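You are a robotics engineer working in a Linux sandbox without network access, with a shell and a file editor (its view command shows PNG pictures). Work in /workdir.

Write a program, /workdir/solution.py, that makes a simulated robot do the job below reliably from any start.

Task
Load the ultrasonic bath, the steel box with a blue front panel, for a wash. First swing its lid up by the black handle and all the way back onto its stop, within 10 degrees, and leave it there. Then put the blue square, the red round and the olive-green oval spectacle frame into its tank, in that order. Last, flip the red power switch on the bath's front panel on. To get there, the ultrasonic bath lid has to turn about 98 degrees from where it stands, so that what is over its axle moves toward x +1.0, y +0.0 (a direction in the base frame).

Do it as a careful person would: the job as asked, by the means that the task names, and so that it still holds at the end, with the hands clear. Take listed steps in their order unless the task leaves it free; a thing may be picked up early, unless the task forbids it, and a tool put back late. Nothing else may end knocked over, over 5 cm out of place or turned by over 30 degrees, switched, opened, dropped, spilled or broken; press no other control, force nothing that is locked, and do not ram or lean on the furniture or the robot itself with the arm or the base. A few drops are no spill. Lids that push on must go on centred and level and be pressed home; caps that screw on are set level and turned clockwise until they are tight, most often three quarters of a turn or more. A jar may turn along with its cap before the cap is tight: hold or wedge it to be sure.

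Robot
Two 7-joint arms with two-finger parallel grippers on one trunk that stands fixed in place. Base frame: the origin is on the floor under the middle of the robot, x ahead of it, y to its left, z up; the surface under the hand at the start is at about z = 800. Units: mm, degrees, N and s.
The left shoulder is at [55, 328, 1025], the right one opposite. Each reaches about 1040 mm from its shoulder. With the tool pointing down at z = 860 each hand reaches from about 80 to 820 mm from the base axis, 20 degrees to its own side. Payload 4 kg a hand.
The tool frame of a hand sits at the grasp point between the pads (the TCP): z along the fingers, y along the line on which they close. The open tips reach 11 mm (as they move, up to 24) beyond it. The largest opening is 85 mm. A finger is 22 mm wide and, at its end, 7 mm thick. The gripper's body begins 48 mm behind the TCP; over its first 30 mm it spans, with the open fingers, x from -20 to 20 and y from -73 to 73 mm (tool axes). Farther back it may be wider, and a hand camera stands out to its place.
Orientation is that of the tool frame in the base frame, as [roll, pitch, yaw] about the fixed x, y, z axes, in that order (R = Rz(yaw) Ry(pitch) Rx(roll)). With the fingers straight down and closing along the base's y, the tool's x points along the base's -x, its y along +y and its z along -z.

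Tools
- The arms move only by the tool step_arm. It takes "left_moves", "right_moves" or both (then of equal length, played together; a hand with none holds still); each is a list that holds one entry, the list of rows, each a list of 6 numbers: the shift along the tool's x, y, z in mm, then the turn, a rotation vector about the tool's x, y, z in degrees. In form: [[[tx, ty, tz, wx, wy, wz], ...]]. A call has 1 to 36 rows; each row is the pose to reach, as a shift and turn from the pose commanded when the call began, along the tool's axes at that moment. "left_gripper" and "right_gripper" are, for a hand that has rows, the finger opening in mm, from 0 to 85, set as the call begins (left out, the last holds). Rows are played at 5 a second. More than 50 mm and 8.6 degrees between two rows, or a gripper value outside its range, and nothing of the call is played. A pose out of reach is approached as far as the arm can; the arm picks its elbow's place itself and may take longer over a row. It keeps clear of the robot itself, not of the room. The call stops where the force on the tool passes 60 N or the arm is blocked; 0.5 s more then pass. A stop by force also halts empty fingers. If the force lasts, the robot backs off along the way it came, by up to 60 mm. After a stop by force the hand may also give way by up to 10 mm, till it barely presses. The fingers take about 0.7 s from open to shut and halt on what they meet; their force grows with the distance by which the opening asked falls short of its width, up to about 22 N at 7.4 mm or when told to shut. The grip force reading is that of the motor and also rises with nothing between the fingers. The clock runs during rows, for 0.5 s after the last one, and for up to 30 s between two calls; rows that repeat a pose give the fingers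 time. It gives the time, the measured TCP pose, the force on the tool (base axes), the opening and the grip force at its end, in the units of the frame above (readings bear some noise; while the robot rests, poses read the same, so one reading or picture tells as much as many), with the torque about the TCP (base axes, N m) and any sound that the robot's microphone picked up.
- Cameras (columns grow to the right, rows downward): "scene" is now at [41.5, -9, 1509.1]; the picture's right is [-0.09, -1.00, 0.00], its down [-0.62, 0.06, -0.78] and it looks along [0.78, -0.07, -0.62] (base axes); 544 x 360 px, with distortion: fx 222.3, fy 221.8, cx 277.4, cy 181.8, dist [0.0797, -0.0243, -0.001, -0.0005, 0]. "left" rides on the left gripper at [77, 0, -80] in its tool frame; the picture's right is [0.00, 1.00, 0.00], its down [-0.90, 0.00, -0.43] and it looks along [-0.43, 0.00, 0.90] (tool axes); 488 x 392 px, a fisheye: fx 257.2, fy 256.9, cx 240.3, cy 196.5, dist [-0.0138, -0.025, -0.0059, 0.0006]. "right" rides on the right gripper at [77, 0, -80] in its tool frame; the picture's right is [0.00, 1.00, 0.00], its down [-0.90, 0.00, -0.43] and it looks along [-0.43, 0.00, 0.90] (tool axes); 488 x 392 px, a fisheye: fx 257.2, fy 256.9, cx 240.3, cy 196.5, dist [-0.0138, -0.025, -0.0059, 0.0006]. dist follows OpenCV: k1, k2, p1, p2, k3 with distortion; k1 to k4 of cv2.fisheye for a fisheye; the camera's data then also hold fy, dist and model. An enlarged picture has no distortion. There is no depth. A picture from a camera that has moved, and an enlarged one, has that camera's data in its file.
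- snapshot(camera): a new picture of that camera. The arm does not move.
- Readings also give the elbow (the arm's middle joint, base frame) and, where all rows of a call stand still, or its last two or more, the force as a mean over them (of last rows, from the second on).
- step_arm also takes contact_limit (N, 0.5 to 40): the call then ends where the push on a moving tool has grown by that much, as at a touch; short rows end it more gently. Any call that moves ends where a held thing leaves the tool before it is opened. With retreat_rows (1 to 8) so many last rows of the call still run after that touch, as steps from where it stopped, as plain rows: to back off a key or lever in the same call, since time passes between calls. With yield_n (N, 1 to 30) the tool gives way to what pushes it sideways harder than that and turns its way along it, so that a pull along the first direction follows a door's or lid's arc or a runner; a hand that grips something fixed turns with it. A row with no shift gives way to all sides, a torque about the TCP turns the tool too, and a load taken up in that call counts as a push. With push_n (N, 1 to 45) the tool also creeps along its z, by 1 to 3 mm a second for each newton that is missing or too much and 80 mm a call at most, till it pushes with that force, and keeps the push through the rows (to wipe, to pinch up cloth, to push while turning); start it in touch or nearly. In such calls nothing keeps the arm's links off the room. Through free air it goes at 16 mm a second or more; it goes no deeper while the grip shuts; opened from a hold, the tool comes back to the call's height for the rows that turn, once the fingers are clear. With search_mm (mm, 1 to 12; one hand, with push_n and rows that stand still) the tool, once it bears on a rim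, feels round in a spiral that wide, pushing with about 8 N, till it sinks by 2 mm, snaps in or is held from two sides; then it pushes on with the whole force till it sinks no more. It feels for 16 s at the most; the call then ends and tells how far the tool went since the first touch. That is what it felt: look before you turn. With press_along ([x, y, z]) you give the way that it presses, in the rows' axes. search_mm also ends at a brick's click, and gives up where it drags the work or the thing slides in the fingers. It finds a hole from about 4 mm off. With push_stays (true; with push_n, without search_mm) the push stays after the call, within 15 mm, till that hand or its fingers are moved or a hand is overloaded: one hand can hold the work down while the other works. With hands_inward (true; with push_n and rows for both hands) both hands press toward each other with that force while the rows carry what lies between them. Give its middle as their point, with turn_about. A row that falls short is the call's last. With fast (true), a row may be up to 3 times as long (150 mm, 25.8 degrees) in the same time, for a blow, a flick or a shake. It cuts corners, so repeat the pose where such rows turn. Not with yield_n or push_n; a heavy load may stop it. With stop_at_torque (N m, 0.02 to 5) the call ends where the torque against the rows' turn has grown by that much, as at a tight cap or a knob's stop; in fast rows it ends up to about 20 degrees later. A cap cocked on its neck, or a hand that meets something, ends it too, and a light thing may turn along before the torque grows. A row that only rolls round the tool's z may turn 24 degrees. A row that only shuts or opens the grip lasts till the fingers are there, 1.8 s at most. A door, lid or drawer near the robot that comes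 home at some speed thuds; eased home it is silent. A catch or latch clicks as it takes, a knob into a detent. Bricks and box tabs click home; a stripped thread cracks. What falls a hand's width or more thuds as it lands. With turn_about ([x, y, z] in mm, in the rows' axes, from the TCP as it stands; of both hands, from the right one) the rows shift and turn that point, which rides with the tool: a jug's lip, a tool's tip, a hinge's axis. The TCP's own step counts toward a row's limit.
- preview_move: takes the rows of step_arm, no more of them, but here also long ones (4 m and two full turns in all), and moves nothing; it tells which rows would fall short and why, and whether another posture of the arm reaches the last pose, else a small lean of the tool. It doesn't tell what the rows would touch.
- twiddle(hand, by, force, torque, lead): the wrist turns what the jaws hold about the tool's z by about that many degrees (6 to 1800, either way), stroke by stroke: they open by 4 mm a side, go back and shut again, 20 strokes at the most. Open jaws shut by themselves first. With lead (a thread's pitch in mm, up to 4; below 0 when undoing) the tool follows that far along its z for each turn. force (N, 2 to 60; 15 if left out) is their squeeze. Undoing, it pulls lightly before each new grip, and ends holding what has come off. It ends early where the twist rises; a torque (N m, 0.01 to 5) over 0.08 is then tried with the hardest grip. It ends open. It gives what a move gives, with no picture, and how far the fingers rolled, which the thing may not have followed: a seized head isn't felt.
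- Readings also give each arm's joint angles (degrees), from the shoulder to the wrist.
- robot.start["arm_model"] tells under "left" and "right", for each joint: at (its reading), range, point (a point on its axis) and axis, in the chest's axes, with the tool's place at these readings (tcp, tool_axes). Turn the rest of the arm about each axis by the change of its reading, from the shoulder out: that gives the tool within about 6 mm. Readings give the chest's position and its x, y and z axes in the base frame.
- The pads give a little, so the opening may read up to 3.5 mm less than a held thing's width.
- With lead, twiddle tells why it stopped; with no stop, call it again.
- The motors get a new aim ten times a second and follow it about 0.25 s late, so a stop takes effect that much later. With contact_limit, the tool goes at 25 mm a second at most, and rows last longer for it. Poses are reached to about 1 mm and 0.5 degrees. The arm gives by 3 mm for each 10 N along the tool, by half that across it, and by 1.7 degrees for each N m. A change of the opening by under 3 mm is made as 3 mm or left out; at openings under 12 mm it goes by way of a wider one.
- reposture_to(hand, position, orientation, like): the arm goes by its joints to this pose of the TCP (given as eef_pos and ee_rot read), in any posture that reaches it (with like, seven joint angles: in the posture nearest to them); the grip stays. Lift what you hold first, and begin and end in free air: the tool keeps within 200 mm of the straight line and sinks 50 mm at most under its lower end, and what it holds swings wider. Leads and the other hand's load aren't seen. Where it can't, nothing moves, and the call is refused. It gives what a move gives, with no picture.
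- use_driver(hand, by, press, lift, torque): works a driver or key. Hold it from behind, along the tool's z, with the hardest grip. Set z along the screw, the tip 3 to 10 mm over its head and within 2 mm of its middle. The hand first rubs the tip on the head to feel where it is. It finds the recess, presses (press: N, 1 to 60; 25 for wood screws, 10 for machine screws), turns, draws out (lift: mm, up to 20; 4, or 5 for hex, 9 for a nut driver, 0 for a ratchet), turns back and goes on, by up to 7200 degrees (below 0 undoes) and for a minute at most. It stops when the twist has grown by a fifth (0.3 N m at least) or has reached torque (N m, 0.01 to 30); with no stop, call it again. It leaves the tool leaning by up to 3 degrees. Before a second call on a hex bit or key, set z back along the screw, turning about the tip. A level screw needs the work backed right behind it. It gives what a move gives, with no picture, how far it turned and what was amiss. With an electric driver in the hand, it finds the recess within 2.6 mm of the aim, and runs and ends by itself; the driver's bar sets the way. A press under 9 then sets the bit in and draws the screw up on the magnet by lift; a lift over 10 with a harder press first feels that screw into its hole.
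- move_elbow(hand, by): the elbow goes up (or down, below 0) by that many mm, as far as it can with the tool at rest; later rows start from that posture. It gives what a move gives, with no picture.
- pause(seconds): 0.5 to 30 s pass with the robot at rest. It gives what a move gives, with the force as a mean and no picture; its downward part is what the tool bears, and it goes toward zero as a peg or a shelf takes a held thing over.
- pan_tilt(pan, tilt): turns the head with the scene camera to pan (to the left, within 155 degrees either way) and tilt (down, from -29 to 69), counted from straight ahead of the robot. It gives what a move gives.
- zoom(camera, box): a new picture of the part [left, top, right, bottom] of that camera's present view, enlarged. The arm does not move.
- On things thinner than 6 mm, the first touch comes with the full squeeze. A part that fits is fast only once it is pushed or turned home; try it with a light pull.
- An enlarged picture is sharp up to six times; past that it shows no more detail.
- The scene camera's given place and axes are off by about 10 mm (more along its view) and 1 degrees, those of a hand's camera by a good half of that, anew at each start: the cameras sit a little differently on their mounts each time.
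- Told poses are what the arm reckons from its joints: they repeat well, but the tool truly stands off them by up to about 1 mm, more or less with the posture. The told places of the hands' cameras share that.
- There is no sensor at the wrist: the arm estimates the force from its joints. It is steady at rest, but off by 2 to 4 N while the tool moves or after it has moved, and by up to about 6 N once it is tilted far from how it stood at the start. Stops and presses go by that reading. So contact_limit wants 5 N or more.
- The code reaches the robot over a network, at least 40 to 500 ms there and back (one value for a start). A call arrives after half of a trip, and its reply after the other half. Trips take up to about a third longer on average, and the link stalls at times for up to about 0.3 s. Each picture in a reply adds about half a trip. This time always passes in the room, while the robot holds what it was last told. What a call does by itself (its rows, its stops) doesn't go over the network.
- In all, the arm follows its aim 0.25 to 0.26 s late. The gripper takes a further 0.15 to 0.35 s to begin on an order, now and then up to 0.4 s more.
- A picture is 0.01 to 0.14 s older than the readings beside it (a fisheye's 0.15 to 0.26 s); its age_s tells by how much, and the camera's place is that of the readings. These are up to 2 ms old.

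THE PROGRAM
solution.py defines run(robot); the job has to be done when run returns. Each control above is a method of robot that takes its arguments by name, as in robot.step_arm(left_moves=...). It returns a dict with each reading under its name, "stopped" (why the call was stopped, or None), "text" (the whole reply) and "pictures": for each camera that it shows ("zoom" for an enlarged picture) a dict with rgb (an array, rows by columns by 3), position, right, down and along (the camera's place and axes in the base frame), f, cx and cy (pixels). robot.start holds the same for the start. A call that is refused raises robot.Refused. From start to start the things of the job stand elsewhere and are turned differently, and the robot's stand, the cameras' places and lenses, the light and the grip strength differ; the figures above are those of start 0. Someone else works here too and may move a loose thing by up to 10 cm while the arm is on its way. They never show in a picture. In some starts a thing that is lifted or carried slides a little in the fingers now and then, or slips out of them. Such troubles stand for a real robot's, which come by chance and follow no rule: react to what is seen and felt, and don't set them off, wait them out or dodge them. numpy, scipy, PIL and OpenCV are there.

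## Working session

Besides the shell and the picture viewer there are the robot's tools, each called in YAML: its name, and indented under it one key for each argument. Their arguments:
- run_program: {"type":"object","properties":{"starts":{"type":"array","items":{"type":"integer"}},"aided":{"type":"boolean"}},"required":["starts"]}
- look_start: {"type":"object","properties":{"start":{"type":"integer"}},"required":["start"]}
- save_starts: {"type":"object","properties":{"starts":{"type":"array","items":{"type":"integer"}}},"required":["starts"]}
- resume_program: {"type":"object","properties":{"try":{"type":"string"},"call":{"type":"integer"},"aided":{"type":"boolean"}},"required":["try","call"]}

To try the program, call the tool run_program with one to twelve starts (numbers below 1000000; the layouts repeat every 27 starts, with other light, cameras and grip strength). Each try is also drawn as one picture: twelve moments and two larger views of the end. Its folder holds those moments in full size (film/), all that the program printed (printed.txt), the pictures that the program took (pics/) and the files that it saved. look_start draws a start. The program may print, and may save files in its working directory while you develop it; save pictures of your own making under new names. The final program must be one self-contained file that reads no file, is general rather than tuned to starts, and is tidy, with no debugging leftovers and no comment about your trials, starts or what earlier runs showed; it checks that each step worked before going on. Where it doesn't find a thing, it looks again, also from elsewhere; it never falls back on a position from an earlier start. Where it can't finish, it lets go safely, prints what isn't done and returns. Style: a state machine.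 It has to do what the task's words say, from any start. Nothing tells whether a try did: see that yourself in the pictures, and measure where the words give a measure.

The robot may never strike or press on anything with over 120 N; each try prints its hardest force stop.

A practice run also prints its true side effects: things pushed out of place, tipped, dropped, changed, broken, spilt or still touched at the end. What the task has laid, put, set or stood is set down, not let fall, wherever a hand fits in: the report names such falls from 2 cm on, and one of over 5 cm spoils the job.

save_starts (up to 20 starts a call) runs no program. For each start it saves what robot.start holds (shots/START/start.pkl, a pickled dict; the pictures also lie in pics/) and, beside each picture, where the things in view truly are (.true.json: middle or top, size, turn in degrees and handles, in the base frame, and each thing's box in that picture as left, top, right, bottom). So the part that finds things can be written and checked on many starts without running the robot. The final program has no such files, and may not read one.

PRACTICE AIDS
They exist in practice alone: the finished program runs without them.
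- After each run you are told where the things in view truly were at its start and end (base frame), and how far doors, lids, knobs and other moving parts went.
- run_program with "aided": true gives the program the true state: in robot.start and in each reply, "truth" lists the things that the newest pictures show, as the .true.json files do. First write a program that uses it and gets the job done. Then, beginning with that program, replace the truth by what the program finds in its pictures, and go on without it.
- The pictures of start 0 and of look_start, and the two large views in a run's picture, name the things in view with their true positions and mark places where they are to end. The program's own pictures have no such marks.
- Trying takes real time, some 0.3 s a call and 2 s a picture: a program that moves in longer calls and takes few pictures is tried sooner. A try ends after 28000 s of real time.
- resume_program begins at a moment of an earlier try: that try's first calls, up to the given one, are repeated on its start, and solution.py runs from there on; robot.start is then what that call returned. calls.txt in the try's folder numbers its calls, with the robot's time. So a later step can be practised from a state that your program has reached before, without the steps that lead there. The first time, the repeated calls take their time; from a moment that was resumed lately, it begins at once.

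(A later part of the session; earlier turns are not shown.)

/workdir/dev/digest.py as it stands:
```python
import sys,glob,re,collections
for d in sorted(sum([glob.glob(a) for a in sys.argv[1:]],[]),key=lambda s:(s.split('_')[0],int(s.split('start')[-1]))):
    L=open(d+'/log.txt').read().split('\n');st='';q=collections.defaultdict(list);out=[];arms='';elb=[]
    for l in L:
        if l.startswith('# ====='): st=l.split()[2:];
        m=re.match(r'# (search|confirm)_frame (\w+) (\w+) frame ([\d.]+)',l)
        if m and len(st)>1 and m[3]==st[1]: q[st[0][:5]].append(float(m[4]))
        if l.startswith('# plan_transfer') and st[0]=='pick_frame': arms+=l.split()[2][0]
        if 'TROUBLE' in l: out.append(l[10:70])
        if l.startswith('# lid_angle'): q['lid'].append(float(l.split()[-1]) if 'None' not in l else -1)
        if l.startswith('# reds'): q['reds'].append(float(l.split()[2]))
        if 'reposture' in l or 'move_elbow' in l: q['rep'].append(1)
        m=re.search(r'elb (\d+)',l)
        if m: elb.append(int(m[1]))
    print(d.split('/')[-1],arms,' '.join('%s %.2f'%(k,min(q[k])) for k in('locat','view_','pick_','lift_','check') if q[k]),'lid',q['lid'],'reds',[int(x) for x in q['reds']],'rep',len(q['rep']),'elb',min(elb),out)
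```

run_program:
  starts: [30,34,39,50,27,38,43,32]

```text
start 30: the program ran to its end; ended at 230 s after 120 calls; force stops 0; side effects: none; picture: runs/015_start30/film.png
truly, at the start (base frame, mm): ultrasonic bath lid middle [663.0, -50.0, 985.0], turned to -0.0 degrees (shut 0.0, open 98.0); square spectacle frame middle [334.0, 280.0, 825.0], turned -90.0 degrees; round spectacle frame middle [394.0, 280.0, 827.0], turned -90.0 degrees; oval spectacle frame middle [455.0, 280.0, 824.0], turned -90.0 degrees; ultrasonic bath power switch middle [526.0, 85.0, 845.0], turned to -0.0 degrees (shut 0.0, open 20.0); measuring jug middle [388.0, -370.0, 872.0], turned -90.0 degrees; left temple middle [349.0, 283.0, 830.0], turned to 8.0 degrees (shut 8.0, open 90.0); left temple middle [409.0, 283.0, 830.0], turned to 8.0 degrees (shut 8.0, open 90.0); right temple middle [400.0, 276.0, 830.0], turned to 0.0 degrees (shut 0.0, open 90.0); right temple middle [340.0, 276.0, 830.0], turned to 0.0 degrees (shut 0.0, open 90.0); right temple middle [460.0, 276.0, 829.0], turned to -0.0 degrees (shut 0.0, open 90.0); left temple middle [470.0, 283.0, 829.0], turned to 8.0 degrees (shut 8.0, open 90.0); unwashed dish middle [368.0, 280.0, 811.0], turned -90.0 degrees; ultrasonic bath start button middle [528.0, -170.0, 856.0], slid to -0.0 (shut 0.0, open 4.0); blow-off stand air button middle [635.0, 450.0, 846.0], slid to -0.0 (shut 0.0, open 4.0)
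truly, at the end (base frame, mm): ultrasonic bath lid middle [813.0, -50.0, 1121.0], turned to 98.0 degrees (shut 0.0, open 98.0); square spectacle frame middle [657.0, -117.0, 915.0], turned -177.0 degrees; ultrasonic tank middle [665.0, -50.0, 934.0], turned -90.0 degrees; round spectacle frame middle [657.0, -44.0, 917.0], turned -178.0 degrees; oval spectacle frame middle [659.0, 27.0, 914.0], turned -174.0 degrees; ultrasonic bath power switch middle [526.0, 85.0, 847.0], turned to 20.0 degrees (shut 0.0, open 20.0); measuring jug middle [388.0, -370.0, 872.0], turned -90.0 degrees; blow-off stand air button middle [635.0, 450.0, 846.0], slid to -0.0 (shut 0.0, open 4.0); unwashed dish middle [368.0, 280.0, 811.0], turned -90.0 degrees
truly, parts that move: ultrasonic bath lid turns from 0 (shut) to 98 (open) degrees: -0 at the start, -0 to 98 on the way, 98 at the end; ultrasonic bath power switch turns from 0 (shut) to 20 (open) degrees: -0 at the start, -0 to 20 on the way, 20 at the end; left temple turns from 8 (shut) to 90 (open) degrees: 8 at the start, 8 to 8 on the way, 8 at the end; left temple turns from 8 (shut) to 90 (open) degrees: 8 at the start, 8 to 8 on the way, 8 at the end; right temple turns from 0 (shut) to 90 (open) degrees: 0 at the start, 0 to 0 on the way, 0 at the end; right temple turns from 0 (shut) to 90 (open) degrees: 0 at the start, 0 to 0 on the way, 0 at the end; right temple turns from 0 (shut) to 90 (open) degrees: -0 at the start, -0 to -0 on the way, -0 at the end; left temple turns from 8 (shut) to 90 (open) degrees: 8 at the start, 8 to 8 on the way, 8 at the end
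Done.

start 34: the program ran to its end; ended at 293 s after 134 calls; force stops 0; side effects: none; picture: runs/015_start34/film.png
truly, at the start (base frame, mm): ultrasonic bath lid middle [663.0, -100.0, 985.0], turned to -0.0 degrees (shut 0.0, open 98.0); square spectacle frame middle [431.0, 336.0, 825.0], turned -90.0 degrees; round spectacle frame middle [491.0, 336.0, 827.0], turned -90.0 degrees; oval spectacle frame middle [551.0, 336.0, 824.0], turned -90.0 degrees; ultrasonic bath power switch middle [526.0, 35.0, 845.0], turned to -0.0 degrees (shut 0.0, open 20.0); measuring jug middle [485.0, -314.0, 873.0], turned -90.0 degrees; right temple middle [437.0, 332.0, 830.0], turned to 0.0 degrees (shut 0.0, open 90.0); left temple middle [446.0, 339.0, 830.0], turned to 8.0 degrees (shut 8.0, open 90.0); right temple middle [497.0, 332.0, 830.0], turned to 0.0 degrees (shut 0.0, open 90.0); left temple middle [506.0, 339.0, 830.0], turned to 8.0 degrees (shut 8.0, open 90.0); ultrasonic bath start button middle [528.0, -220.0, 856.0], slid to -0.0 (shut 0.0, open 4.0); unwashed dish middle [465.0, 336.0, 811.0], turned -90.0 degrees; right temple middle [556.0, 332.0, 829.0], turned to 0.0 degrees (shut 0.0, open 90.0); left temple middle [566.0, 339.0, 829.0], turned to 8.0 degrees (shut 8.0, open 90.0); blow-off stand air button middle [635.0, 400.0, 846.0], slid to -0.0 (shut 0.0, open 4.0); ultrasonic bath timer middle [523.0, -38.0, 847.0], turned to 0.0 degrees (shut 0.0, open 90.0)
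truly, at the end (base frame, mm): ultrasonic bath lid middle [813.0, -100.0, 1121.0], turned to 98.0 degrees (shut 0.0, open 98.0); square spectacle frame middle [655.0, -164.0, 915.0], turned -177.0 degrees; ultrasonic tank middle [665.0, -100.0, 934.0], turned -90.0 degrees; round spectacle frame middle [639.0, -93.0, 917.0], turned 171.0 degrees; oval spectacle frame middle [660.0, -24.0, 914.0], turned 171.0 degrees; ultrasonic bath power switch middle [526.0, 35.0, 847.0], turned to 20.0 degrees (shut 0.0, open 20.0); measuring jug middle [485.0, -314.0, 873.0], turned -90.0 degrees; blow-off stand air button middle [635.0, 400.0, 846.0], slid to -0.0 (shut 0.0, open 4.0); unwashed dish middle [466.0, 336.0, 811.0], turned -90.0 degrees; ultrasonic bath start button middle [528.0, -220.0, 856.0], slid to -0.0 (shut 0.0, open 4.0); plano lens blank middle [375.0, 820.0, 804.0], turned 90.0 degrees
truly, parts that move: ultrasonic bath lid turns from 0 (shut) to 98 (open) degrees: -0 at the start, -0 to 98 on the way, 98 at the end; ultrasonic bath power switch turns from 0 (shut) to 20 (open) degrees: -0 at the start, -0 to 20 on the way, 20 at the end; right temple turns from 0 (shut) to 90 (open) degrees: 0 at the start, 0 to 0 on the way, 0 at the end; left temple turns from 8 (shut) to 90 (open) degrees: 8 at the start, 8 to 8 on the way, 8 at the end; right temple turns from 0 (shut) to 90 (open) degrees: 0 at the start, 0 to 0 on the way, 0 at the end; left temple turns from 8 (shut) to 90 (open) degrees: 8 at the start, 8 to 8 on the way, 8 at the end; ultrasonic bath start button slides from 0 (shut) to 4 (open) mm: -0 at the start, -0 to -0 on the way, -0 at the end; right temple turns from 0 (shut) to 90 (open) degrees: 0 at the start, 0 to 0 on the way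, -0 at the end
Done.

start 39: the program ran to its end; ended at 241 s after 120 calls; force stops 0; side effects: none; picture: runs/015_start39/film.png
truly, at the start (base frame, mm): ultrasonic bath lid middle [613.0, -200.0, 985.0], turned to -0.0 degrees (shut 0.0, open 98.0); square spectacle frame middle [307.0, 130.0, 825.0], turned -90.0 degrees; round spectacle frame middle [367.0, 130.0, 827.0], turned -90.0 degrees; oval spectacle frame middle [428.0, 130.0, 824.0], turned -90.0 degrees; ultrasonic bath power switch middle [476.0, -65.0, 845.0], turned to -0.0 degrees (shut 0.0, open 20.0); ultrasonic bath start button middle [478.0, -320.0, 856.0], slid to -0.0 (shut 0.0, open 4.0); measuring jug middle [361.0, -520.0, 872.0], turned -90.0 degrees; blow-off stand air button middle [585.0, 300.0, 846.0], slid to -0.0 (shut 0.0, open 4.0); ultrasonic bath timer middle [473.0, -138.0, 847.0], turned to 0.0 degrees (shut 0.0, open 90.0); left temple middle [382.0, 133.0, 830.0], turned to 8.0 degrees (shut 8.0, open 90.0); left temple middle [322.0, 133.0, 830.0], turned to 8.0 degrees (shut 8.0, open 90.0); right temple middle [373.0, 126.0, 830.0], turned to 0.0 degrees (shut 0.0, open 90.0); left temple middle [443.0, 133.0, 829.0], turned to 8.0 degrees (shut 8.0, open 90.0); right temple middle [433.0, 126.0, 829.0], turned to -0.0 degrees (shut 0.0, open 90.0); right temple middle [313.0, 126.0, 830.0], turned to 0.0 degrees (shut 0.0, open 90.0); unwashed dish middle [341.0, 130.0, 811.0], turned -90.0 degrees
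truly, at the end (base frame, mm): ultrasonic bath lid middle [763.0, -200.0, 1121.0], turned to 98.0 degrees (shut 0.0, open 98.0); square spectacle frame middle [605.0, -262.0, 915.0], turned -177.0 degrees; ultrasonic tank middle [615.0, -200.0, 934.0], turned -90.0 degrees; round spectacle frame middle [605.0, -191.0, 917.0], turned -177.0 degrees; oval spectacle frame middle [602.0, -119.0, 914.0], turned -177.0 degrees; ultrasonic bath power switch middle [476.0, -65.0, 847.0], turned to 20.0 degrees (shut 0.0, open 20.0); measuring jug middle [361.0, -520.0, 872.0], turned -90.0 degrees; ultrasonic bath start button middle [478.0, -320.0, 856.0], slid to -0.0 (shut 0.0, open 4.0); left temple middle [609.0, -277.0, 920.0], turned to 8.0 degrees (shut 8.0, open 90.0); right temple middle [602.0, -268.0, 920.0], turned to 0.0 degrees (shut 0.0, open 90.0); plano lens blank middle [325.0, 720.0, 804.0], turned 90.0 degrees; blow-off stand air button middle [585.0, 300.0, 846.0], slid to -0.0 (shut 0.0, open 4.0); left temple middle [609.0, -205.0, 920.0], turned to 8.0 degrees (shut 8.0, open 90.0); sponge middle [715.0, -510.0, 816.0]; right temple middle [601.0, -196.0, 920.0], turned to 0.0 degrees (shut 0.0, open 90.0)
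truly, parts that move: ultrasonic bath lid turns from 0 (shut) to 98 (open) degrees: -0 at the start, -0 to 98 on the way, 98 at the end; ultrasonic bath power switch turns from 0 (shut) to 20 (open) degrees: -0 at the start, -0 to 20 on the way, 20 at the end; ultrasonic bath start button slides from 0 (shut) to 4 (open) mm: -0 at the start, -0 to -0 on the way, -0 at the end; blow-off stand air button slides from 0 (shut) to 4 (open) mm: -0 at the start, -0 to -0 on the way, -0 at the end; ultrasonic bath timer turns from 0 (shut) to 90 (open) degrees: 0 at the start, 0 to 0 on the way, 0 at the end; left temple turns from 8 (shut) to 90 (open) degrees: 8 at the start, 8 to 8 on the way, 8 at the end; left temple turns from 8 (shut) to 90 (open) degrees: 8 at the start, 8 to 8 on the way, 8 at the end; right temple turns from 0 (shut) to 90 (open) degrees: 0 at the start, 0 to 0 on the way, 0 at the end
Done.

start 50: the program ran to its end; ended at 228 s after 120 calls; force stops 0; side effects: none; picture: runs/015_start50/film.png
truly, at the start (base frame, mm): ultrasonic bath lid middle [663.0, -250.0, 985.0], turned to -0.0 degrees (shut 0.0, open 98.0); square spectacle frame middle [431.0, 135.0, 825.0], turned -90.0 degrees; round spectacle frame middle [491.0, 135.0, 827.0], turned -90.0 degrees; oval spectacle frame middle [552.0, 135.0, 824.0], turned -90.0 degrees; ultrasonic bath power switch middle [526.0, -115.0, 845.0], turned to -0.0 degrees (shut 0.0, open 20.0); ultrasonic bath start button middle [528.0, -370.0, 856.0], slid to -0.0 (shut 0.0, open 4.0); measuring jug middle [485.0, -516.0, 872.0], turned -90.0 degrees; ultrasonic bath timer middle [523.0, -188.0, 847.0], turned to 0.0 degrees (shut 0.0, open 90.0); left temple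 middle [446.0, 138.0, 830.0], turned to 8.0 degrees (shut 8.0, open 90.0); right temple middle [437.0, 131.0, 830.0], turned to 0.0 degrees (shut 0.0, open 90.0); left temple middle [506.0, 138.0, 830.0], turned to 8.0 degrees (shut 8.0, open 90.0); right temple middle [497.0, 131.0, 830.0], turned to 0.0 degrees (shut 0.0, open 90.0); unwashed dish middle [465.0, 135.0, 811.0], turned -90.0 degrees; blow-off stand air button middle [635.0, 250.0, 846.0], slid to -0.0 (shut 0.0, open 4.0); right temple middle [557.0, 131.0, 829.0], turned to -0.0 degrees (shut 0.0, open 90.0); left temple middle [567.0, 138.0, 829.0], turned to 8.0 degrees (shut 8.0, open 90.0)
truly, at the end (base frame, mm): ultrasonic bath lid middle [809.0, -250.0, 1122.0], turned to 96.5 degrees (shut 0.0, open 98.0); square spectacle frame middle [657.0, -314.0, 915.0], turned -177.0 degrees; ultrasonic tank middle [665.0, -250.0, 934.0], turned -90.0 degrees; round spectacle frame middle [656.0, -244.0, 917.0], turned -177.0 degrees; oval spectacle frame middle [657.0, -171.0, 914.0], turned -178.0 degrees; ultrasonic bath power switch middle [526.0, -115.0, 847.0], turned to 20.0 degrees (shut 0.0, open 20.0); measuring jug middle [485.0, -516.0, 872.0], turned -90.0 degrees; ultrasonic bath start button middle [528.0, -370.0, 856.0], slid to -0.0 (shut 0.0, open 4.0); plano lens blank middle [375.0, 670.0, 804.0], turned 90.0 degrees; left temple middle [661.0, -329.0, 920.0], turned to 8.0 degrees (shut 8.0, open 90.0); right temple middle [654.0, -320.0, 920.0], turned to 0.0 degrees (shut 0.0, open 90.0); left temple middle [660.0, -258.0, 920.0], turned to 8.0 degrees (shut 8.0, open 90.0); right temple middle [653.0, -249.0, 920.0], turned to 0.0 degrees (shut 0.0, open 90.0)
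truly, parts that move: ultrasonic bath lid turns from 0 (shut) to 98 (open) degrees: -0 at the start, -0 to 98 on the way, 96.5 at the end; ultrasonic bath power switch turns from 0 (shut) to 20 (open) degrees: -0 at the start, -0 to 20 on the way, 20 at the end; ultrasonic bath start button slides from 0 (shut) to 4 (open) mm: -0 at the start, -0 to -0 on the way, -0 at the end; ultrasonic bath timer turns from 0 (shut) to 90 (open) degrees: 0 at the start, 0 to 0 on the way, 0 at the end; left temple turns from 8 (shut) to 90 (open) degrees: 8 at the start, 8 to 8 on the way, 8 at the end; right temple turns from 0 (shut) to 90 (open) degrees: 0 at the start, 0 to 0 on the way, 0 at the end; left temple turns from 8 (shut) to 90 (open) degrees: 8 at the start, 8 to 8 on the way, 8 at the end; right temple turns from 0 (shut) to 90 (open) degrees: 0 at the start, 0 to 0 on the way, 0 at the end
Done.

start 27: the program ran to its end; ended at 257 s after 123 calls; force stops 0; side effects: none; picture: runs/015_start27/film.png
truly, at the start (base frame, mm): ultrasonic bath lid middle [663.0, -100.0, 985.0], turned to -0.0 degrees (shut 0.0, open 98.0); square spectacle frame middle [585.0, 230.0, 825.0], turned -90.0 degrees; round spectacle frame middle [645.0, 230.0, 827.0], turned -90.0 degrees; oval spectacle frame middle [706.0, 230.0, 824.0], turned -90.0 degrees; ultrasonic bath power switch middle [526.0, 35.0, 845.0], turned to -0.0 degrees (shut 0.0, open 20.0); ultrasonic bath start button middle [528.0, -220.0, 856.0], slid to -0.0 (shut 0.0, open 4.0); measuring jug middle [639.0, -420.0, 872.0], turned -90.0 degrees; right temple middle [591.0, 226.0, 830.0], turned to 0.0 degrees (shut 0.0, open 90.0); left temple middle [600.0, 233.0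, 830.0], turned to 8.0 degrees (shut 8.0, open 90.0); blow-off stand air button middle [635.0, 400.0, 846.0], slid to -0.0 (shut 0.0, open 4.0); unwashed dish middle [619.0, 230.0, 811.0], turned -90.0 degrees; right temple middle [651.0, 226.0, 830.0], turned to 0.0 degrees (shut 0.0, open 90.0); left temple middle [660.0, 233.0, 830.0], turned to 8.0 degrees (shut 8.0, open 90.0); ultrasonic bath timer middle [523.0, -38.0, 847.0], turned to 0.0 degrees (shut 0.0, open 90.0)
truly, at the end (base frame, mm): ultrasonic bath lid middle [813.0, -100.0, 1121.0], turned to 98.0 degrees (shut 0.0, open 98.0); square spectacle frame middle [659.0, -167.0, 915.0], turned -175.0 degrees; ultrasonic tank middle [665.0, -100.0, 934.0], turned -90.0 degrees; round spectacle frame middle [637.0, -92.0, 917.0], turned -175.0 degrees; oval spectacle frame middle [658.0, -22.0, 914.0], turned -176.0 degrees; ultrasonic bath power switch middle [526.0, 35.0, 847.0], turned to 20.0 degrees (shut 0.0, open 20.0); measuring jug middle [639.0, -420.0, 872.0], turned -90.0 degrees; blow-off stand air button middle [635.0, 400.0, 846.0], slid to -0.0 (shut 0.0, open 4.0); ultrasonic bath start button middle [528.0, -220.0, 856.0], slid to -0.0 (shut 0.0, open 4.0); plano lens blank middle [375.0, 820.0, 804.0], turned 90.0 degrees
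truly, parts that move: ultrasonic bath lid turns from 0 (shut) to 98 (open) degrees: -0 at the start, -0 to 98 on the way, 98 at the end; ultrasonic bath power switch turns from 0 (shut) to 20 (open) degrees: -0 at the start, -0 to 20 on the way, 20 at the end; ultrasonic bath start button slides from 0 (shut) to 4 (open) mm: -0 at the start, -0 to -0 on the way, -0 at the end; right temple turns from 0 (shut) to 90 (open) degrees: 0 at the start, 0 to 0 on the way, 0 at the end; left temple turns from 8 (shut) to 90 (open) degrees: 8 at the start, 8 to 8 on the way, 8 at the end; blow-off stand air button slides from 0 (shut) to 4 (open) mm: -0 at the start, -0 to -0 on the way, -0 at the end; right temple turns from 0 (shut) to 90 (open) degrees: 0 at the start, 0 to 0 on the way, 0 at the end; left temple turns from 8 (shut) to 90 (open) degrees: 8 at the start, 8 to 8 on the way, 8 at the end
Done.

start 38: the program ran to its end; ended at 257 s after 125 calls; force stops 0; side effects: none; picture: runs/015_start38/film.png
truly, at the start (base frame, mm): ultrasonic bath lid middle [663.0, -100.0, 985.0], turned to -0.0 degrees (shut 0.0, open 98.0); square spectacle frame middle [476.0, 230.0, 825.0], turned -90.0 degrees; round spectacle frame middle [536.0, 230.0, 827.0], turned -90.0 degrees; oval spectacle frame middle [597.0, 230.0, 824.0], turned -90.0 degrees; ultrasonic bath power switch middle [526.0, 35.0, 845.0], turned to -0.0 degrees (shut 0.0, open 20.0); measuring jug middle [530.0, -420.0, 872.0], turned -90.0 degrees; ultrasonic bath start button middle [528.0, -220.0, 856.0], slid to -0.0 (shut 0.0, open 4.0); right temple middle [482.0, 226.0, 830.0], turned to 0.0 degrees (shut 0.0, open 90.0); left temple middle [491.0, 233.0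, 830.0], turned to 8.0 degrees (shut 8.0, open 90.0); right temple middle [542.0, 226.0, 830.0], turned to 0.0 degrees (shut 0.0, open 90.0); left temple middle [551.0, 233.0, 830.0], turned to 8.0 degrees (shut 8.0, open 90.0); unwashed dish middle [510.0, 230.0, 811.0], turned -90.0 degrees; blow-off stand air button middle [635.0, 400.0, 846.0], slid to -0.0 (shut 0.0, open 4.0); right temple middle [602.0, 226.0, 829.0], turned to -0.0 degrees (shut 0.0, open 90.0); left temple middle [612.0, 233.0, 829.0], turned to 8.0 degrees (shut 8.0, open 90.0); ultrasonic bath timer middle [523.0, -38.0, 847.0], turned to 0.0 degrees (shut 0.0, open 90.0)
truly, at the end (base frame, mm): ultrasonic bath lid middle [813.0, -100.0, 1121.0], turned to 98.0 degrees (shut 0.0, open 98.0); square spectacle frame middle [655.0, -163.0, 915.0], turned -177.0 degrees; ultrasonic tank middle [665.0, -100.0, 934.0], turned -90.0 degrees; round spectacle frame middle [652.0, -92.0, 917.0], turned -177.0 degrees; oval spectacle frame middle [659.0, -21.0, 914.0], turned -174.0 degrees; ultrasonic bath power switch middle [526.0, 35.0, 847.0], turned to 20.0 degrees (shut 0.0, open 20.0); measuring jug middle [530.0, -420.0, 872.0], turned -90.0 degrees; blow-off stand air button middle [635.0, 400.0, 846.0], slid to -0.0 (shut 0.0, open 4.0); ultrasonic bath start button middle [528.0, -220.0, 856.0], slid to -0.0 (shut 0.0, open 4.0); plano lens blank middle [375.0, 820.0, 804.0], turned 90.0 degrees
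truly, parts that move: ultrasonic bath lid turns from 0 (shut) to 98 (open) degrees: -0 at the start, -0 to 98 on the way, 98 at the end; ultrasonic bath power switch turns from 0 (shut) to 20 (open) degrees: -0 at the start, -0 to 20 on the way, 20 at the end; ultrasonic bath start button slides from 0 (shut) to 4 (open) mm: -0 at the start, -0 to -0 on the way, -0 at the end; right temple turns from 0 (shut) to 90 (open) degrees: 0 at the start, 0 to 0 on the way, 0 at the end; left temple turns from 8 (shut) to 90 (open) degrees: 8 at the start, 8 to 8 on the way, 8 at the end; right temple turns from 0 (shut) to 90 (open) degrees: 0 at the start, 0 to 0 on the way, 0 at the end; left temple turns from 8 (shut) to 90 (open) degrees: 8 at the start, 8 to 8 on the way, 8 at the end; blow-off stand air button slides from 0 (shut) to 4 (open) mm: -0 at the start, -0 to -0 on the way, -0 at the end
Done.

start 43: the program ran to its end; ended at 258 s after 122 calls; force stops 0; side effects: none; picture: runs/015_start43/film.png
truly, at the start (base frame, mm): ultrasonic bath lid middle [663.0, -100.0, 985.0], turned to -0.0 degrees (shut 0.0, open 98.0); square spectacle frame middle [587.0, 230.0, 825.0], turned -90.0 degrees; round spectacle frame middle [647.0, 230.0, 827.0], turned -90.0 degrees; oval spectacle frame middle [708.0, 230.0, 824.0], turned -90.0 degrees; ultrasonic bath power switch middle [526.0, 35.0, 845.0], turned to -0.0 degrees (shut 0.0, open 20.0); ultrasonic bath start button middle [528.0, -220.0, 856.0], slid to -0.0 (shut 0.0, open 4.0); measuring jug middle [641.0, -420.0, 872.0], turned -90.0 degrees; right temple middle [593.0, 226.0, 830.0], turned to 0.0 degrees (shut 0.0, open 90.0); left temple middle [602.0, 233.0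, 830.0], turned to 8.0 degrees (shut 8.0, open 90.0); blow-off stand air button middle [635.0, 400.0, 846.0], slid to -0.0 (shut 0.0, open 4.0); unwashed dish middle [621.0, 230.0, 811.0], turned -90.0 degrees; left temple middle [662.0, 233.0, 830.0], turned to 8.0 degrees (shut 8.0, open 90.0); ultrasonic bath timer middle [523.0, -38.0, 847.0], turned to 0.0 degrees (shut 0.0, open 90.0)
truly, at the end (base frame, mm): ultrasonic bath lid middle [813.0, -100.0, 1121.0], turned to 98.0 degrees (shut 0.0, open 98.0); square spectacle frame middle [654.0, -167.0, 915.0], turned -176.0 degrees; ultrasonic tank middle [665.0, -100.0, 934.0], turned -90.0 degrees; round spectacle frame middle [632.0, -90.0, 917.0], turned 167.0 degrees; oval spectacle frame middle [651.0, -19.0, 914.0], turned 167.0 degrees; ultrasonic bath power switch middle [526.0, 35.0, 847.0], turned to 20.0 degrees (shut 0.0, open 20.0); measuring jug middle [641.0, -420.0, 872.0], turned -90.0 degrees; blow-off stand air button middle [635.0, 400.0, 846.0], slid to -0.0 (shut 0.0, open 4.0); ultrasonic bath start button middle [528.0, -220.0, 856.0], slid to -0.0 (shut 0.0, open 4.0); plano lens blank middle [375.0, 820.0, 804.0], turned 90.0 degrees
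truly, parts that move: ultrasonic bath lid turns from 0 (shut) to 98 (open) degrees: -0 at the start, -0 to 98 on the way, 98 at the end; ultrasonic bath power switch turns from 0 (shut) to 20 (open) degrees: -0 at the start, -0 to 20 on the way, 20 at the end; ultrasonic bath start button slides from 0 (shut) to 4 (open) mm: -0 at the start, -0 to -0 on the way, -0 at the end; right temple turns from 0 (shut) to 90 (open) degrees: 0 at the start, 0 to 0.6 on the way, 0.6 at the end; left temple turns from 8 (shut) to 90 (open) degrees: 8 at the start, 8 to 8 on the way, 8 at the end; blow-off stand air button slides from 0 (shut) to 4 (open) mm: -0 at the start, -0 to -0 on the way, -0 at the end; left temple turns from 8 (shut) to 90 (open) degrees: 8 at the start, 8 to 8 on the way, 8 at the end; ultrasonic bath timer turns from 0 (shut) to 90 (open) degrees: 0 at the start, 0 to 0 on the way, 0 at the end
Done.

start 32: the program ran to its end; ended at 239 s after 120 calls; force stops 0; side effects: none; picture: runs/015_start32/film.png
truly, at the start (base frame, mm): ultrasonic bath lid middle [613.0, -200.0, 985.0], turned to -0.0 degrees (shut 0.0, open 98.0); square spectacle frame middle [381.0, 229.0, 825.0], turned -90.0 degrees; round spectacle frame middle [441.0, 229.0, 827.0], turned -90.0 degrees; oval spectacle frame middle [501.0, 229.0, 824.0], turned -90.0 degrees; ultrasonic bath power switch middle [476.0, -65.0, 845.0], turned to -0.0 degrees (shut 0.0, open 20.0); measuring jug middle [435.0, -422.0, 872.0], turned -90.0 degrees; ultrasonic bath start button middle [478.0, -320.0, 856.0], slid to -0.0 (shut 0.0, open 4.0); left temple middle [396.0, 232.0, 830.0], turned to 8.0 degrees (shut 8.0, open 90.0); right temple middle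 [387.0, 225.0, 830.0], turned to 0.0 degrees (shut 0.0, open 90.0); right temple middle [447.0, 225.0, 830.0], turned to 0.0 degrees (shut 0.0, open 90.0); left temple middle [456.0, 232.0, 830.0], turned to 8.0 degrees (shut 8.0, open 90.0); unwashed dish middle [415.0, 229.0, 811.0], turned -90.0 degrees; right temple middle [506.0, 225.0, 829.0], turned to 0.0 degrees (shut 0.0, open 90.0); left temple middle [516.0, 232.0, 829.0], turned to 8.0 degrees (shut 8.0, open 90.0); blow-off stand air button middle [585.0, 300.0, 846.0], slid to -0.0 (shut 0.0, open 4.0); ultrasonic bath timer middle [473.0, -138.0, 847.0], turned to 0.0 degrees (shut 0.0, open 90.0)
truly, at the end (base frame, mm): ultrasonic bath lid middle [763.0, -200.0, 1121.0], turned to 98.0 degrees (shut 0.0, open 98.0); square spectacle frame middle [606.0, -262.0, 915.0], turned -177.0 degrees; ultrasonic tank middle [615.0, -200.0, 934.0], turned -90.0 degrees; round spectacle frame middle [605.0, -191.0, 917.0], turned -177.0 degrees; oval spectacle frame middle [606.0, -120.0, 914.0], turned -177.0 degrees; ultrasonic bath power switch middle [476.0, -65.0, 847.0], turned to 20.0 degrees (shut 0.0, open 20.0); measuring jug middle [435.0, -422.0, 872.0], turned -90.0 degrees; ultrasonic bath start button middle [478.0, -320.0, 856.0], slid to -0.0 (shut 0.0, open 4.0); left temple middle [610.0, -277.0, 920.0], turned to 8.0 degrees (shut 8.0, open 90.0); right temple middle [602.0, -268.0, 920.0], turned to 0.0 degrees (shut 0.0, open 90.0); plano lens blank middle [325.0, 720.0, 804.0], turned 90.0 degrees; blow-off stand air button middle [585.0, 300.0, 846.0], slid to -0.0 (shut 0.0, open 4.0); left temple middle [609.0, -206.0, 920.0], turned to 8.0 degrees (shut 8.0, open 90.0); sponge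 middle [715.0, -510.0, 816.0]; right temple middle [602.0, -197.0, 920.0], turned to 0.0 degrees (shut 0.0, open 90.0)
truly, parts that move: ultrasonic bath lid turns from 0 (shut) to 98 (open) degrees: -0 at the start, -0 to 98 on the way, 98 at the end; ultrasonic bath power switch turns from 0 (shut) to 20 (open) degrees: -0 at the start, -0 to 20 on the way, 20 at the end; ultrasonic bath start button slides from 0 (shut) to 4 (open) mm: -0 at the start, -0 to -0 on the way, -0 at the end; left temple turns from 8 (shut) to 90 (open) degrees: 8 at the start, 8 to 8 on the way, 8 at the end; right temple turns from 0 (shut) to 90 (open) degrees: 0 at the start, 0 to 0 on the way, 0 at the end; right temple turns from 0 (shut) to 90 (open) degrees: 0 at the start, 0 to 0 on the way, 0 at the end; left temple turns from 8 (shut) to 90 (open) degrees: 8 at the start, 8 to 8 on the way, 8 at the end; right temple turns from 0 (shut) to 90 (open) degrees: 0 at the start, 0 to 0 on the way, -0 at the end
Done.
```

```bash
cd /workdir && python dev/digest.py 'runs/015*'; cut -c1-230 runs/015_start34/log.txt | sed -n 1,220p | grep -n -E "=====|TROUBLE|search_frame|confirm|lid_angle|plan_tr|repost"
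```

```text
015_start27 rll locat 0.91 view_ 0.83 pick_ 0.83 lift_ 0.90 check 0.94 lid [74.4, 98.2] reds [842, 113] rep 2 elb 1160 []
015_start30 rrr locat 0.95 view_ 0.86 pick_ 0.86 lift_ 0.93 check 0.95 lid [70.8, 97.73] reds [781, 763] rep 2 elb 1164 []
015_start32 rrr locat 0.94 view_ 0.81 pick_ 0.80 lift_ 0.73 check 0.94 lid [80.13, 98.4] reds [791, 626] rep 2 elb 1173 []
015_start34 rll locat 0.93 view_ 0.80 pick_ 0.78 lift_ 0.94 check 0.93 lid [72.8, 97.6] reds [785, 0, 785, 692] rep 2 elb 1153 []
015_start38 rrl locat 0.94 view_ 0.83 pick_ 0.82 lift_ 0.91 check 0.94 lid [74.2, 98.0] reds [718, 437] rep 3 elb 1149 []
015_start39 rrr locat 0.94 view_ 0.73 pick_ 0.72 lift_ 0.91 check 0.93 lid [80.53, 97.8] reds [817, 658] rep 2 elb 1257 []
015_start43 rll locat 0.91 view_ 0.84 pick_ 0.83 lift_ 0.94 check 0.92 lid [73.0, 98.13] reds [767, 606] rep 2 elb 1174 []
015_start50 rrr locat 0.94 view_ 0.83 pick_ 0.83 lift_ 0.90 check 0.94 lid [77.0, 96.6] reds [738, 732] rep 2 elb 1199 []
1:# ===== make_room square
3:1 reposture_to left 8.1 [419.7, 530.2, 1139.8] F [-0.2, -1.0, -0.2] w 85.2 q [-30.  13.  -0.  74.  -0.  93. -16.] elb 1434 []
5:2 reposture_to right 17.6 [420.2, -530.0, 1139.9] F [0.5, 0.9, 0.1] w 85.2 q [-31.  14.  -3.  74.   1.  93. -16.] elb 1434 []
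6:# ===== measure_bath square
15:# ===== grip_handle square
19:# ===== swing_lid square
23:# ===== check_lid square
26:# lid_angle  72.80
27:# ===== seat_lid square
32:# ===== check_lid square
35:# lid_angle  97.60
36:# ===== locate_frame square
44:# search_frame blue square frame 0.92855126 [430.9 344.1 825.8] y[ -1 100   4] z[ -3  -4 100]
45:# search_frame red round frame 0.9258458 [493.7 343.4 825.6] y[ -1 100   4] z[ -3  -4 100]
46:# search_frame olive oval frame 0.8390979 [555.1 343.8 822. ] y[  0 100   1] z[  0  -1 100]
47:# ===== view_frame square
48:# plan_transfer  right w25 o47 pick [435.9 341.2 852.2] [12.  -3.9  0.  90.8]
54:# search_frame blue square frame 0.8022778 [430.6 333.2 825.5] y[  1 100  -4] z[ -7   4 100]
55:# search_frame red round frame 0.90540004 [490.9 333.7 826.8] y[ -1 100   3] z[ -3  -3 100]
56:# search_frame olive oval frame 0.7330868 [559.7 328.4 828.3] y[ -2 100   4] z[ 72   4 -69]
57:# ===== pick_frame square
58:# plan_transfer  right w26 o48 pick [435.9 330.3 850.9] [12.  -0.1  0.  89.5]
63:# confirm_frame blue square frame 0.7944764 [430.6 334.5 825.1] y[  1 100  -4] z[ -7   4 100]
67:# ===== lift_frame square
70:# confirm_frame blue square frame 0.9511859 [ 432.4  330.9 1037.1] y[-3 98 20] z[ -9 -20  98]
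71:# ===== set_down_frame square
78:# ===== check_tank square
80:# search_frame blue square frame 0.94976157 [ 653.6 -163.2  917.5] y[100   6  -4] z[  4   4 100]
81:# ===== count_frame square
82:# ===== view_frame round
83:# plan_transfer  left w25 o47 pick [496.9 331.8 851.8] [ 8.   0.1 -0.  90.8]
90:# search_frame red round frame 0.85993457 [491.7 334.8 828.1] y[ -1 100  -4] z[ -4   4 100]
91:# search_frame olive oval frame 0.7630985 [551.9 338.8 824.5] y[  0 100  -4] z[ -7   4 100]
92:# ===== pick_frame round
93:# plan_transfer  left w25 o47 pick [497.6 332.9 852.2] [ 8.   0.  -0.  90.3]
98:# confirm_frame red round frame 0.82040036 [490.9 336.2 829.5] y[  1 100  -8] z[ -4   8 100]
102:# ===== lift_frame round
105:# confirm_frame red round frame 0.9430927 [ 490.   329.7 1039.1] y[ -5 100   1] z[  0  -1 100]
106:# ===== set_down_frame round
113:# ===== check_tank round
115:# search_frame blue square frame 0.88747257 [ 653.2 -165.3  916.9] y[100   7  -5] z[ 3 28 96]
116:# search_frame red round frame 0.9277874 [639.7 -93.2 917.4] y[ 99 -15   0] z[  1   3 100]
117:# ===== count_frame round
118:# ===== view_frame oval
119:# plan_transfer  left w25 o47 pick [557.4 337.8 848.2] [ 4. -0.  0. 90.]
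125:# search_frame olive oval frame 0.80065393 [552.5 335.8 824.2] y[ -1 100   3] z[ -7  -3 100]
126:# ===== pick_frame oval
127:# plan_transfer  left w25 o47 pick [557.9 334.9 847.7] [ 4.   0.  -0.  90.6]
132:# confirm_frame olive oval frame 0.7827047 [551.7 336.3 824.4] y[ -1 100  -3] z[ -7   3 100]
136:# ===== lift_frame oval
139:# confirm_frame olive oval frame 0.9544721 [ 550.5  332.  1041.3] y[ -4 100  -7] z[ -4   7 100]
140:# ===== set_down_frame oval
147:# ===== check_tank oval
149:# search_frame blue square frame 0.89922595 [ 654.5 -164.4  915.3] y[99 10  8] z[ -8  -1 100]
150:# search_frame red round frame 0.85912156 [640.3 -93.7 917.3] y[ 99 -13   4] z[ -4   1 100]
151:# search_frame olive oval frame 0.9371001 [658.9 -23.2 910.4] y[ 99 -16   1] z[  0   7 100]
152:# ===== count_frame oval
153:# ===== press_switch
164:# ===== check_power
170:# ===== press_switch
180:# ===== check_power
```

```bash
cd /workdir && cut -c1-260 runs/015_start50/log.txt | sed -n 1,50p
```

```text
# ===== make_room square
# calibrate_mount  [ 78.2   1.2 -88.8] y[-90   0 -43] z[-43   0  90] 0.96
1 reposture_to left 7.9 [420.3, 529.6, 1140.3] F [0.9, 0.7, 0.3] w 85.1 q [-30.  14.  -1.  74.   0.  93. -16.] elb 1434 []
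# calibrate_mount  [ 79.5   2.  -80.3] y[-90   0 -43] z[-43   0  90] 0.98
2 reposture_to right 17.1 [420.0, -529.6, 1140.0] F [0.3, 0.5, 0.2] w 85.1 q [-28.  13.   2.  74.  -0.  93. -16.] elb 1434 []
# ===== measure_bath square
3 pan_tilt []
4 snapshot ['taken']
# find_bath  [ 670. -251.  800.] y[  0 100   0] z[  0   0 100]
5 preview_move ['every row is in reach']
6 step_arm right 24.9 [491.4, -250.5, 1108.2] F [-3.2, -1.2, 0.6] w 31.7 q [ -8.  -5. -23. 110.  11.  41.  69.] elb 1444 []
7 step_arm right 25.7 [492.4, -251.8, 1108.3] F [-2.9, -0.4, 1.6] w 31.7 q [ -8.  -5. -23. 110.  10.  41.  69.] elb 1444 []
9 snapshot ['taken']
# fit_bath  [ 664.6 -250.9  799.3] y[  0 100   0] z[  0   0 100]
# ===== grip_handle square
10 step_arm right 28.1 [521.5, -250.3, 1059.2] F [-2.9, -0.2, 0.2] w 31.7 q [ -8.   2. -24. 113.  19.  32.  61.] elb 1445 []
11 step_arm right 30.0 [540.7, -250.8, 1029.0] F [-4.4, 0.0, 1.8] w 31.7 q [ -6.   7. -22. 114.  26.  28.  54.] elb 1443 []
12 step_arm right 32.0 [541.0, -250.7, 1030.3] F [-2.9, 1.2, 0.8] w 9.9 q [ -6.   7. -22. 114.  26.  28.  54.] elb 1443 []
# ===== swing_lid square
13 step_arm right 36.7 [763.4, -250.7, 1247.2] F [-6.6, 0.7, 0.2] w 9.9 q [  3.  38. -24.  26.  25.  83.  77.] elb 1357 []
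14 step_arm right 38.3 [764.8, -251.1, 1246.4] F [-3.3, -0.6, 0.6] w 17.2 q [  2.  38. -24.  27.  24.  83.  77.] elb 1357 []
15 step_arm right 39.8 [746.8, -250.3, 1272.1] F [-4.4, -0.7, 2.0] w 17.2 q [  3.  37. -24.  23.  24.  87.  78.] elb 1362 []
# ===== check_lid square
16 step_arm right 43.5 [712.3, -258.0, 1317.2] F [-2.9, 2.1, -0.5] w 0.0 q [ -0.  24. -15.  41.  10.  74.  -5.] elb 1410 []
18 snapshot ['taken']
# lid_angle  77.00
# ===== seat_lid square
19 step_arm right 45.5 [713.3, -256.8, 1317.0] F [-2.3, 0.9, 0.1] w 0.0 q [ -0.  24. -15.  40.  10.  74.  -5.] elb 1409 []
20 step_arm right 46.5 [746.9, -254.6, 1268.0] F [-4.6, -0.6, 1.1] w 0.0 q [ -0.  27. -15.  46.  11.  66.  -6.] elb 1401 []
21 step_arm right 51.5 [853.5, -251.9, 1258.2] F [-4.5, 2.0, 5.5] w 0.0 q [  4.  46. -12.  14.  12.  74.  -2.] elb 1316 []
22 step_arm right 52.6 [803.4, -258.4, 1303.1] F [-3.2, 0.6, -0.4] w 0.0 q [  2.  37. -13.  24.  11.  73.  -2.] elb 1362 []
# ===== check_lid square
23 step_arm right 53.4 [803.6, -257.2, 1308.5] F [-2.5, 1.2, -2.0] w 0.0 q [  3.  38. -13.  20.  11.  76.  -2.] elb 1357 []
25 snapshot ['taken']
# lid_angle  96.60
# ===== locate_frame square
26 step_arm right 59.8 [419.8, -529.9, 1140.3] F [1.1, -0.4, 1.0] w 0.0 q [-29.  13.   0.  74.  -0.  93. -15.] elb 1434 []
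27 pan_tilt []
28 snapshot ['taken']
# find_bath  [ 670. -251.  800.] y[  0 100   0] z[  0   0 100]
# find_dish  [430. 140. 800.]
29 pan_tilt []
30 zoom ['3.40 times; it has an f, cx and cy of its own']
# search_frame blue square frame 0.9355412 [429.7 139.4 828.8] y[ -1 100   3] z[  0  -3 100]
# search_frame red round frame 0.9165889 [495.5 141.1 824.2] y[  0 100   0] z[  0   0 100]
# search_frame olive oval frame 0.8728346 [555.9 140.7 822. ] y[  0 100   0] z[  0   0 100]
# ===== view_frame square
# plan_transfer  right w25 o47 pick [435.9 139.4 848.8] [ 0.  -0.   0.  90.7]
31 preview_move ['every row is in reach']
32 step_arm right 69.9 [320.3, 138.2, 1065.0] F [-1.0, -2.3, 1.8] w 60.4 q [ 41.  38. -43.  59.  24.  92.  14.] elb 1361 []
```

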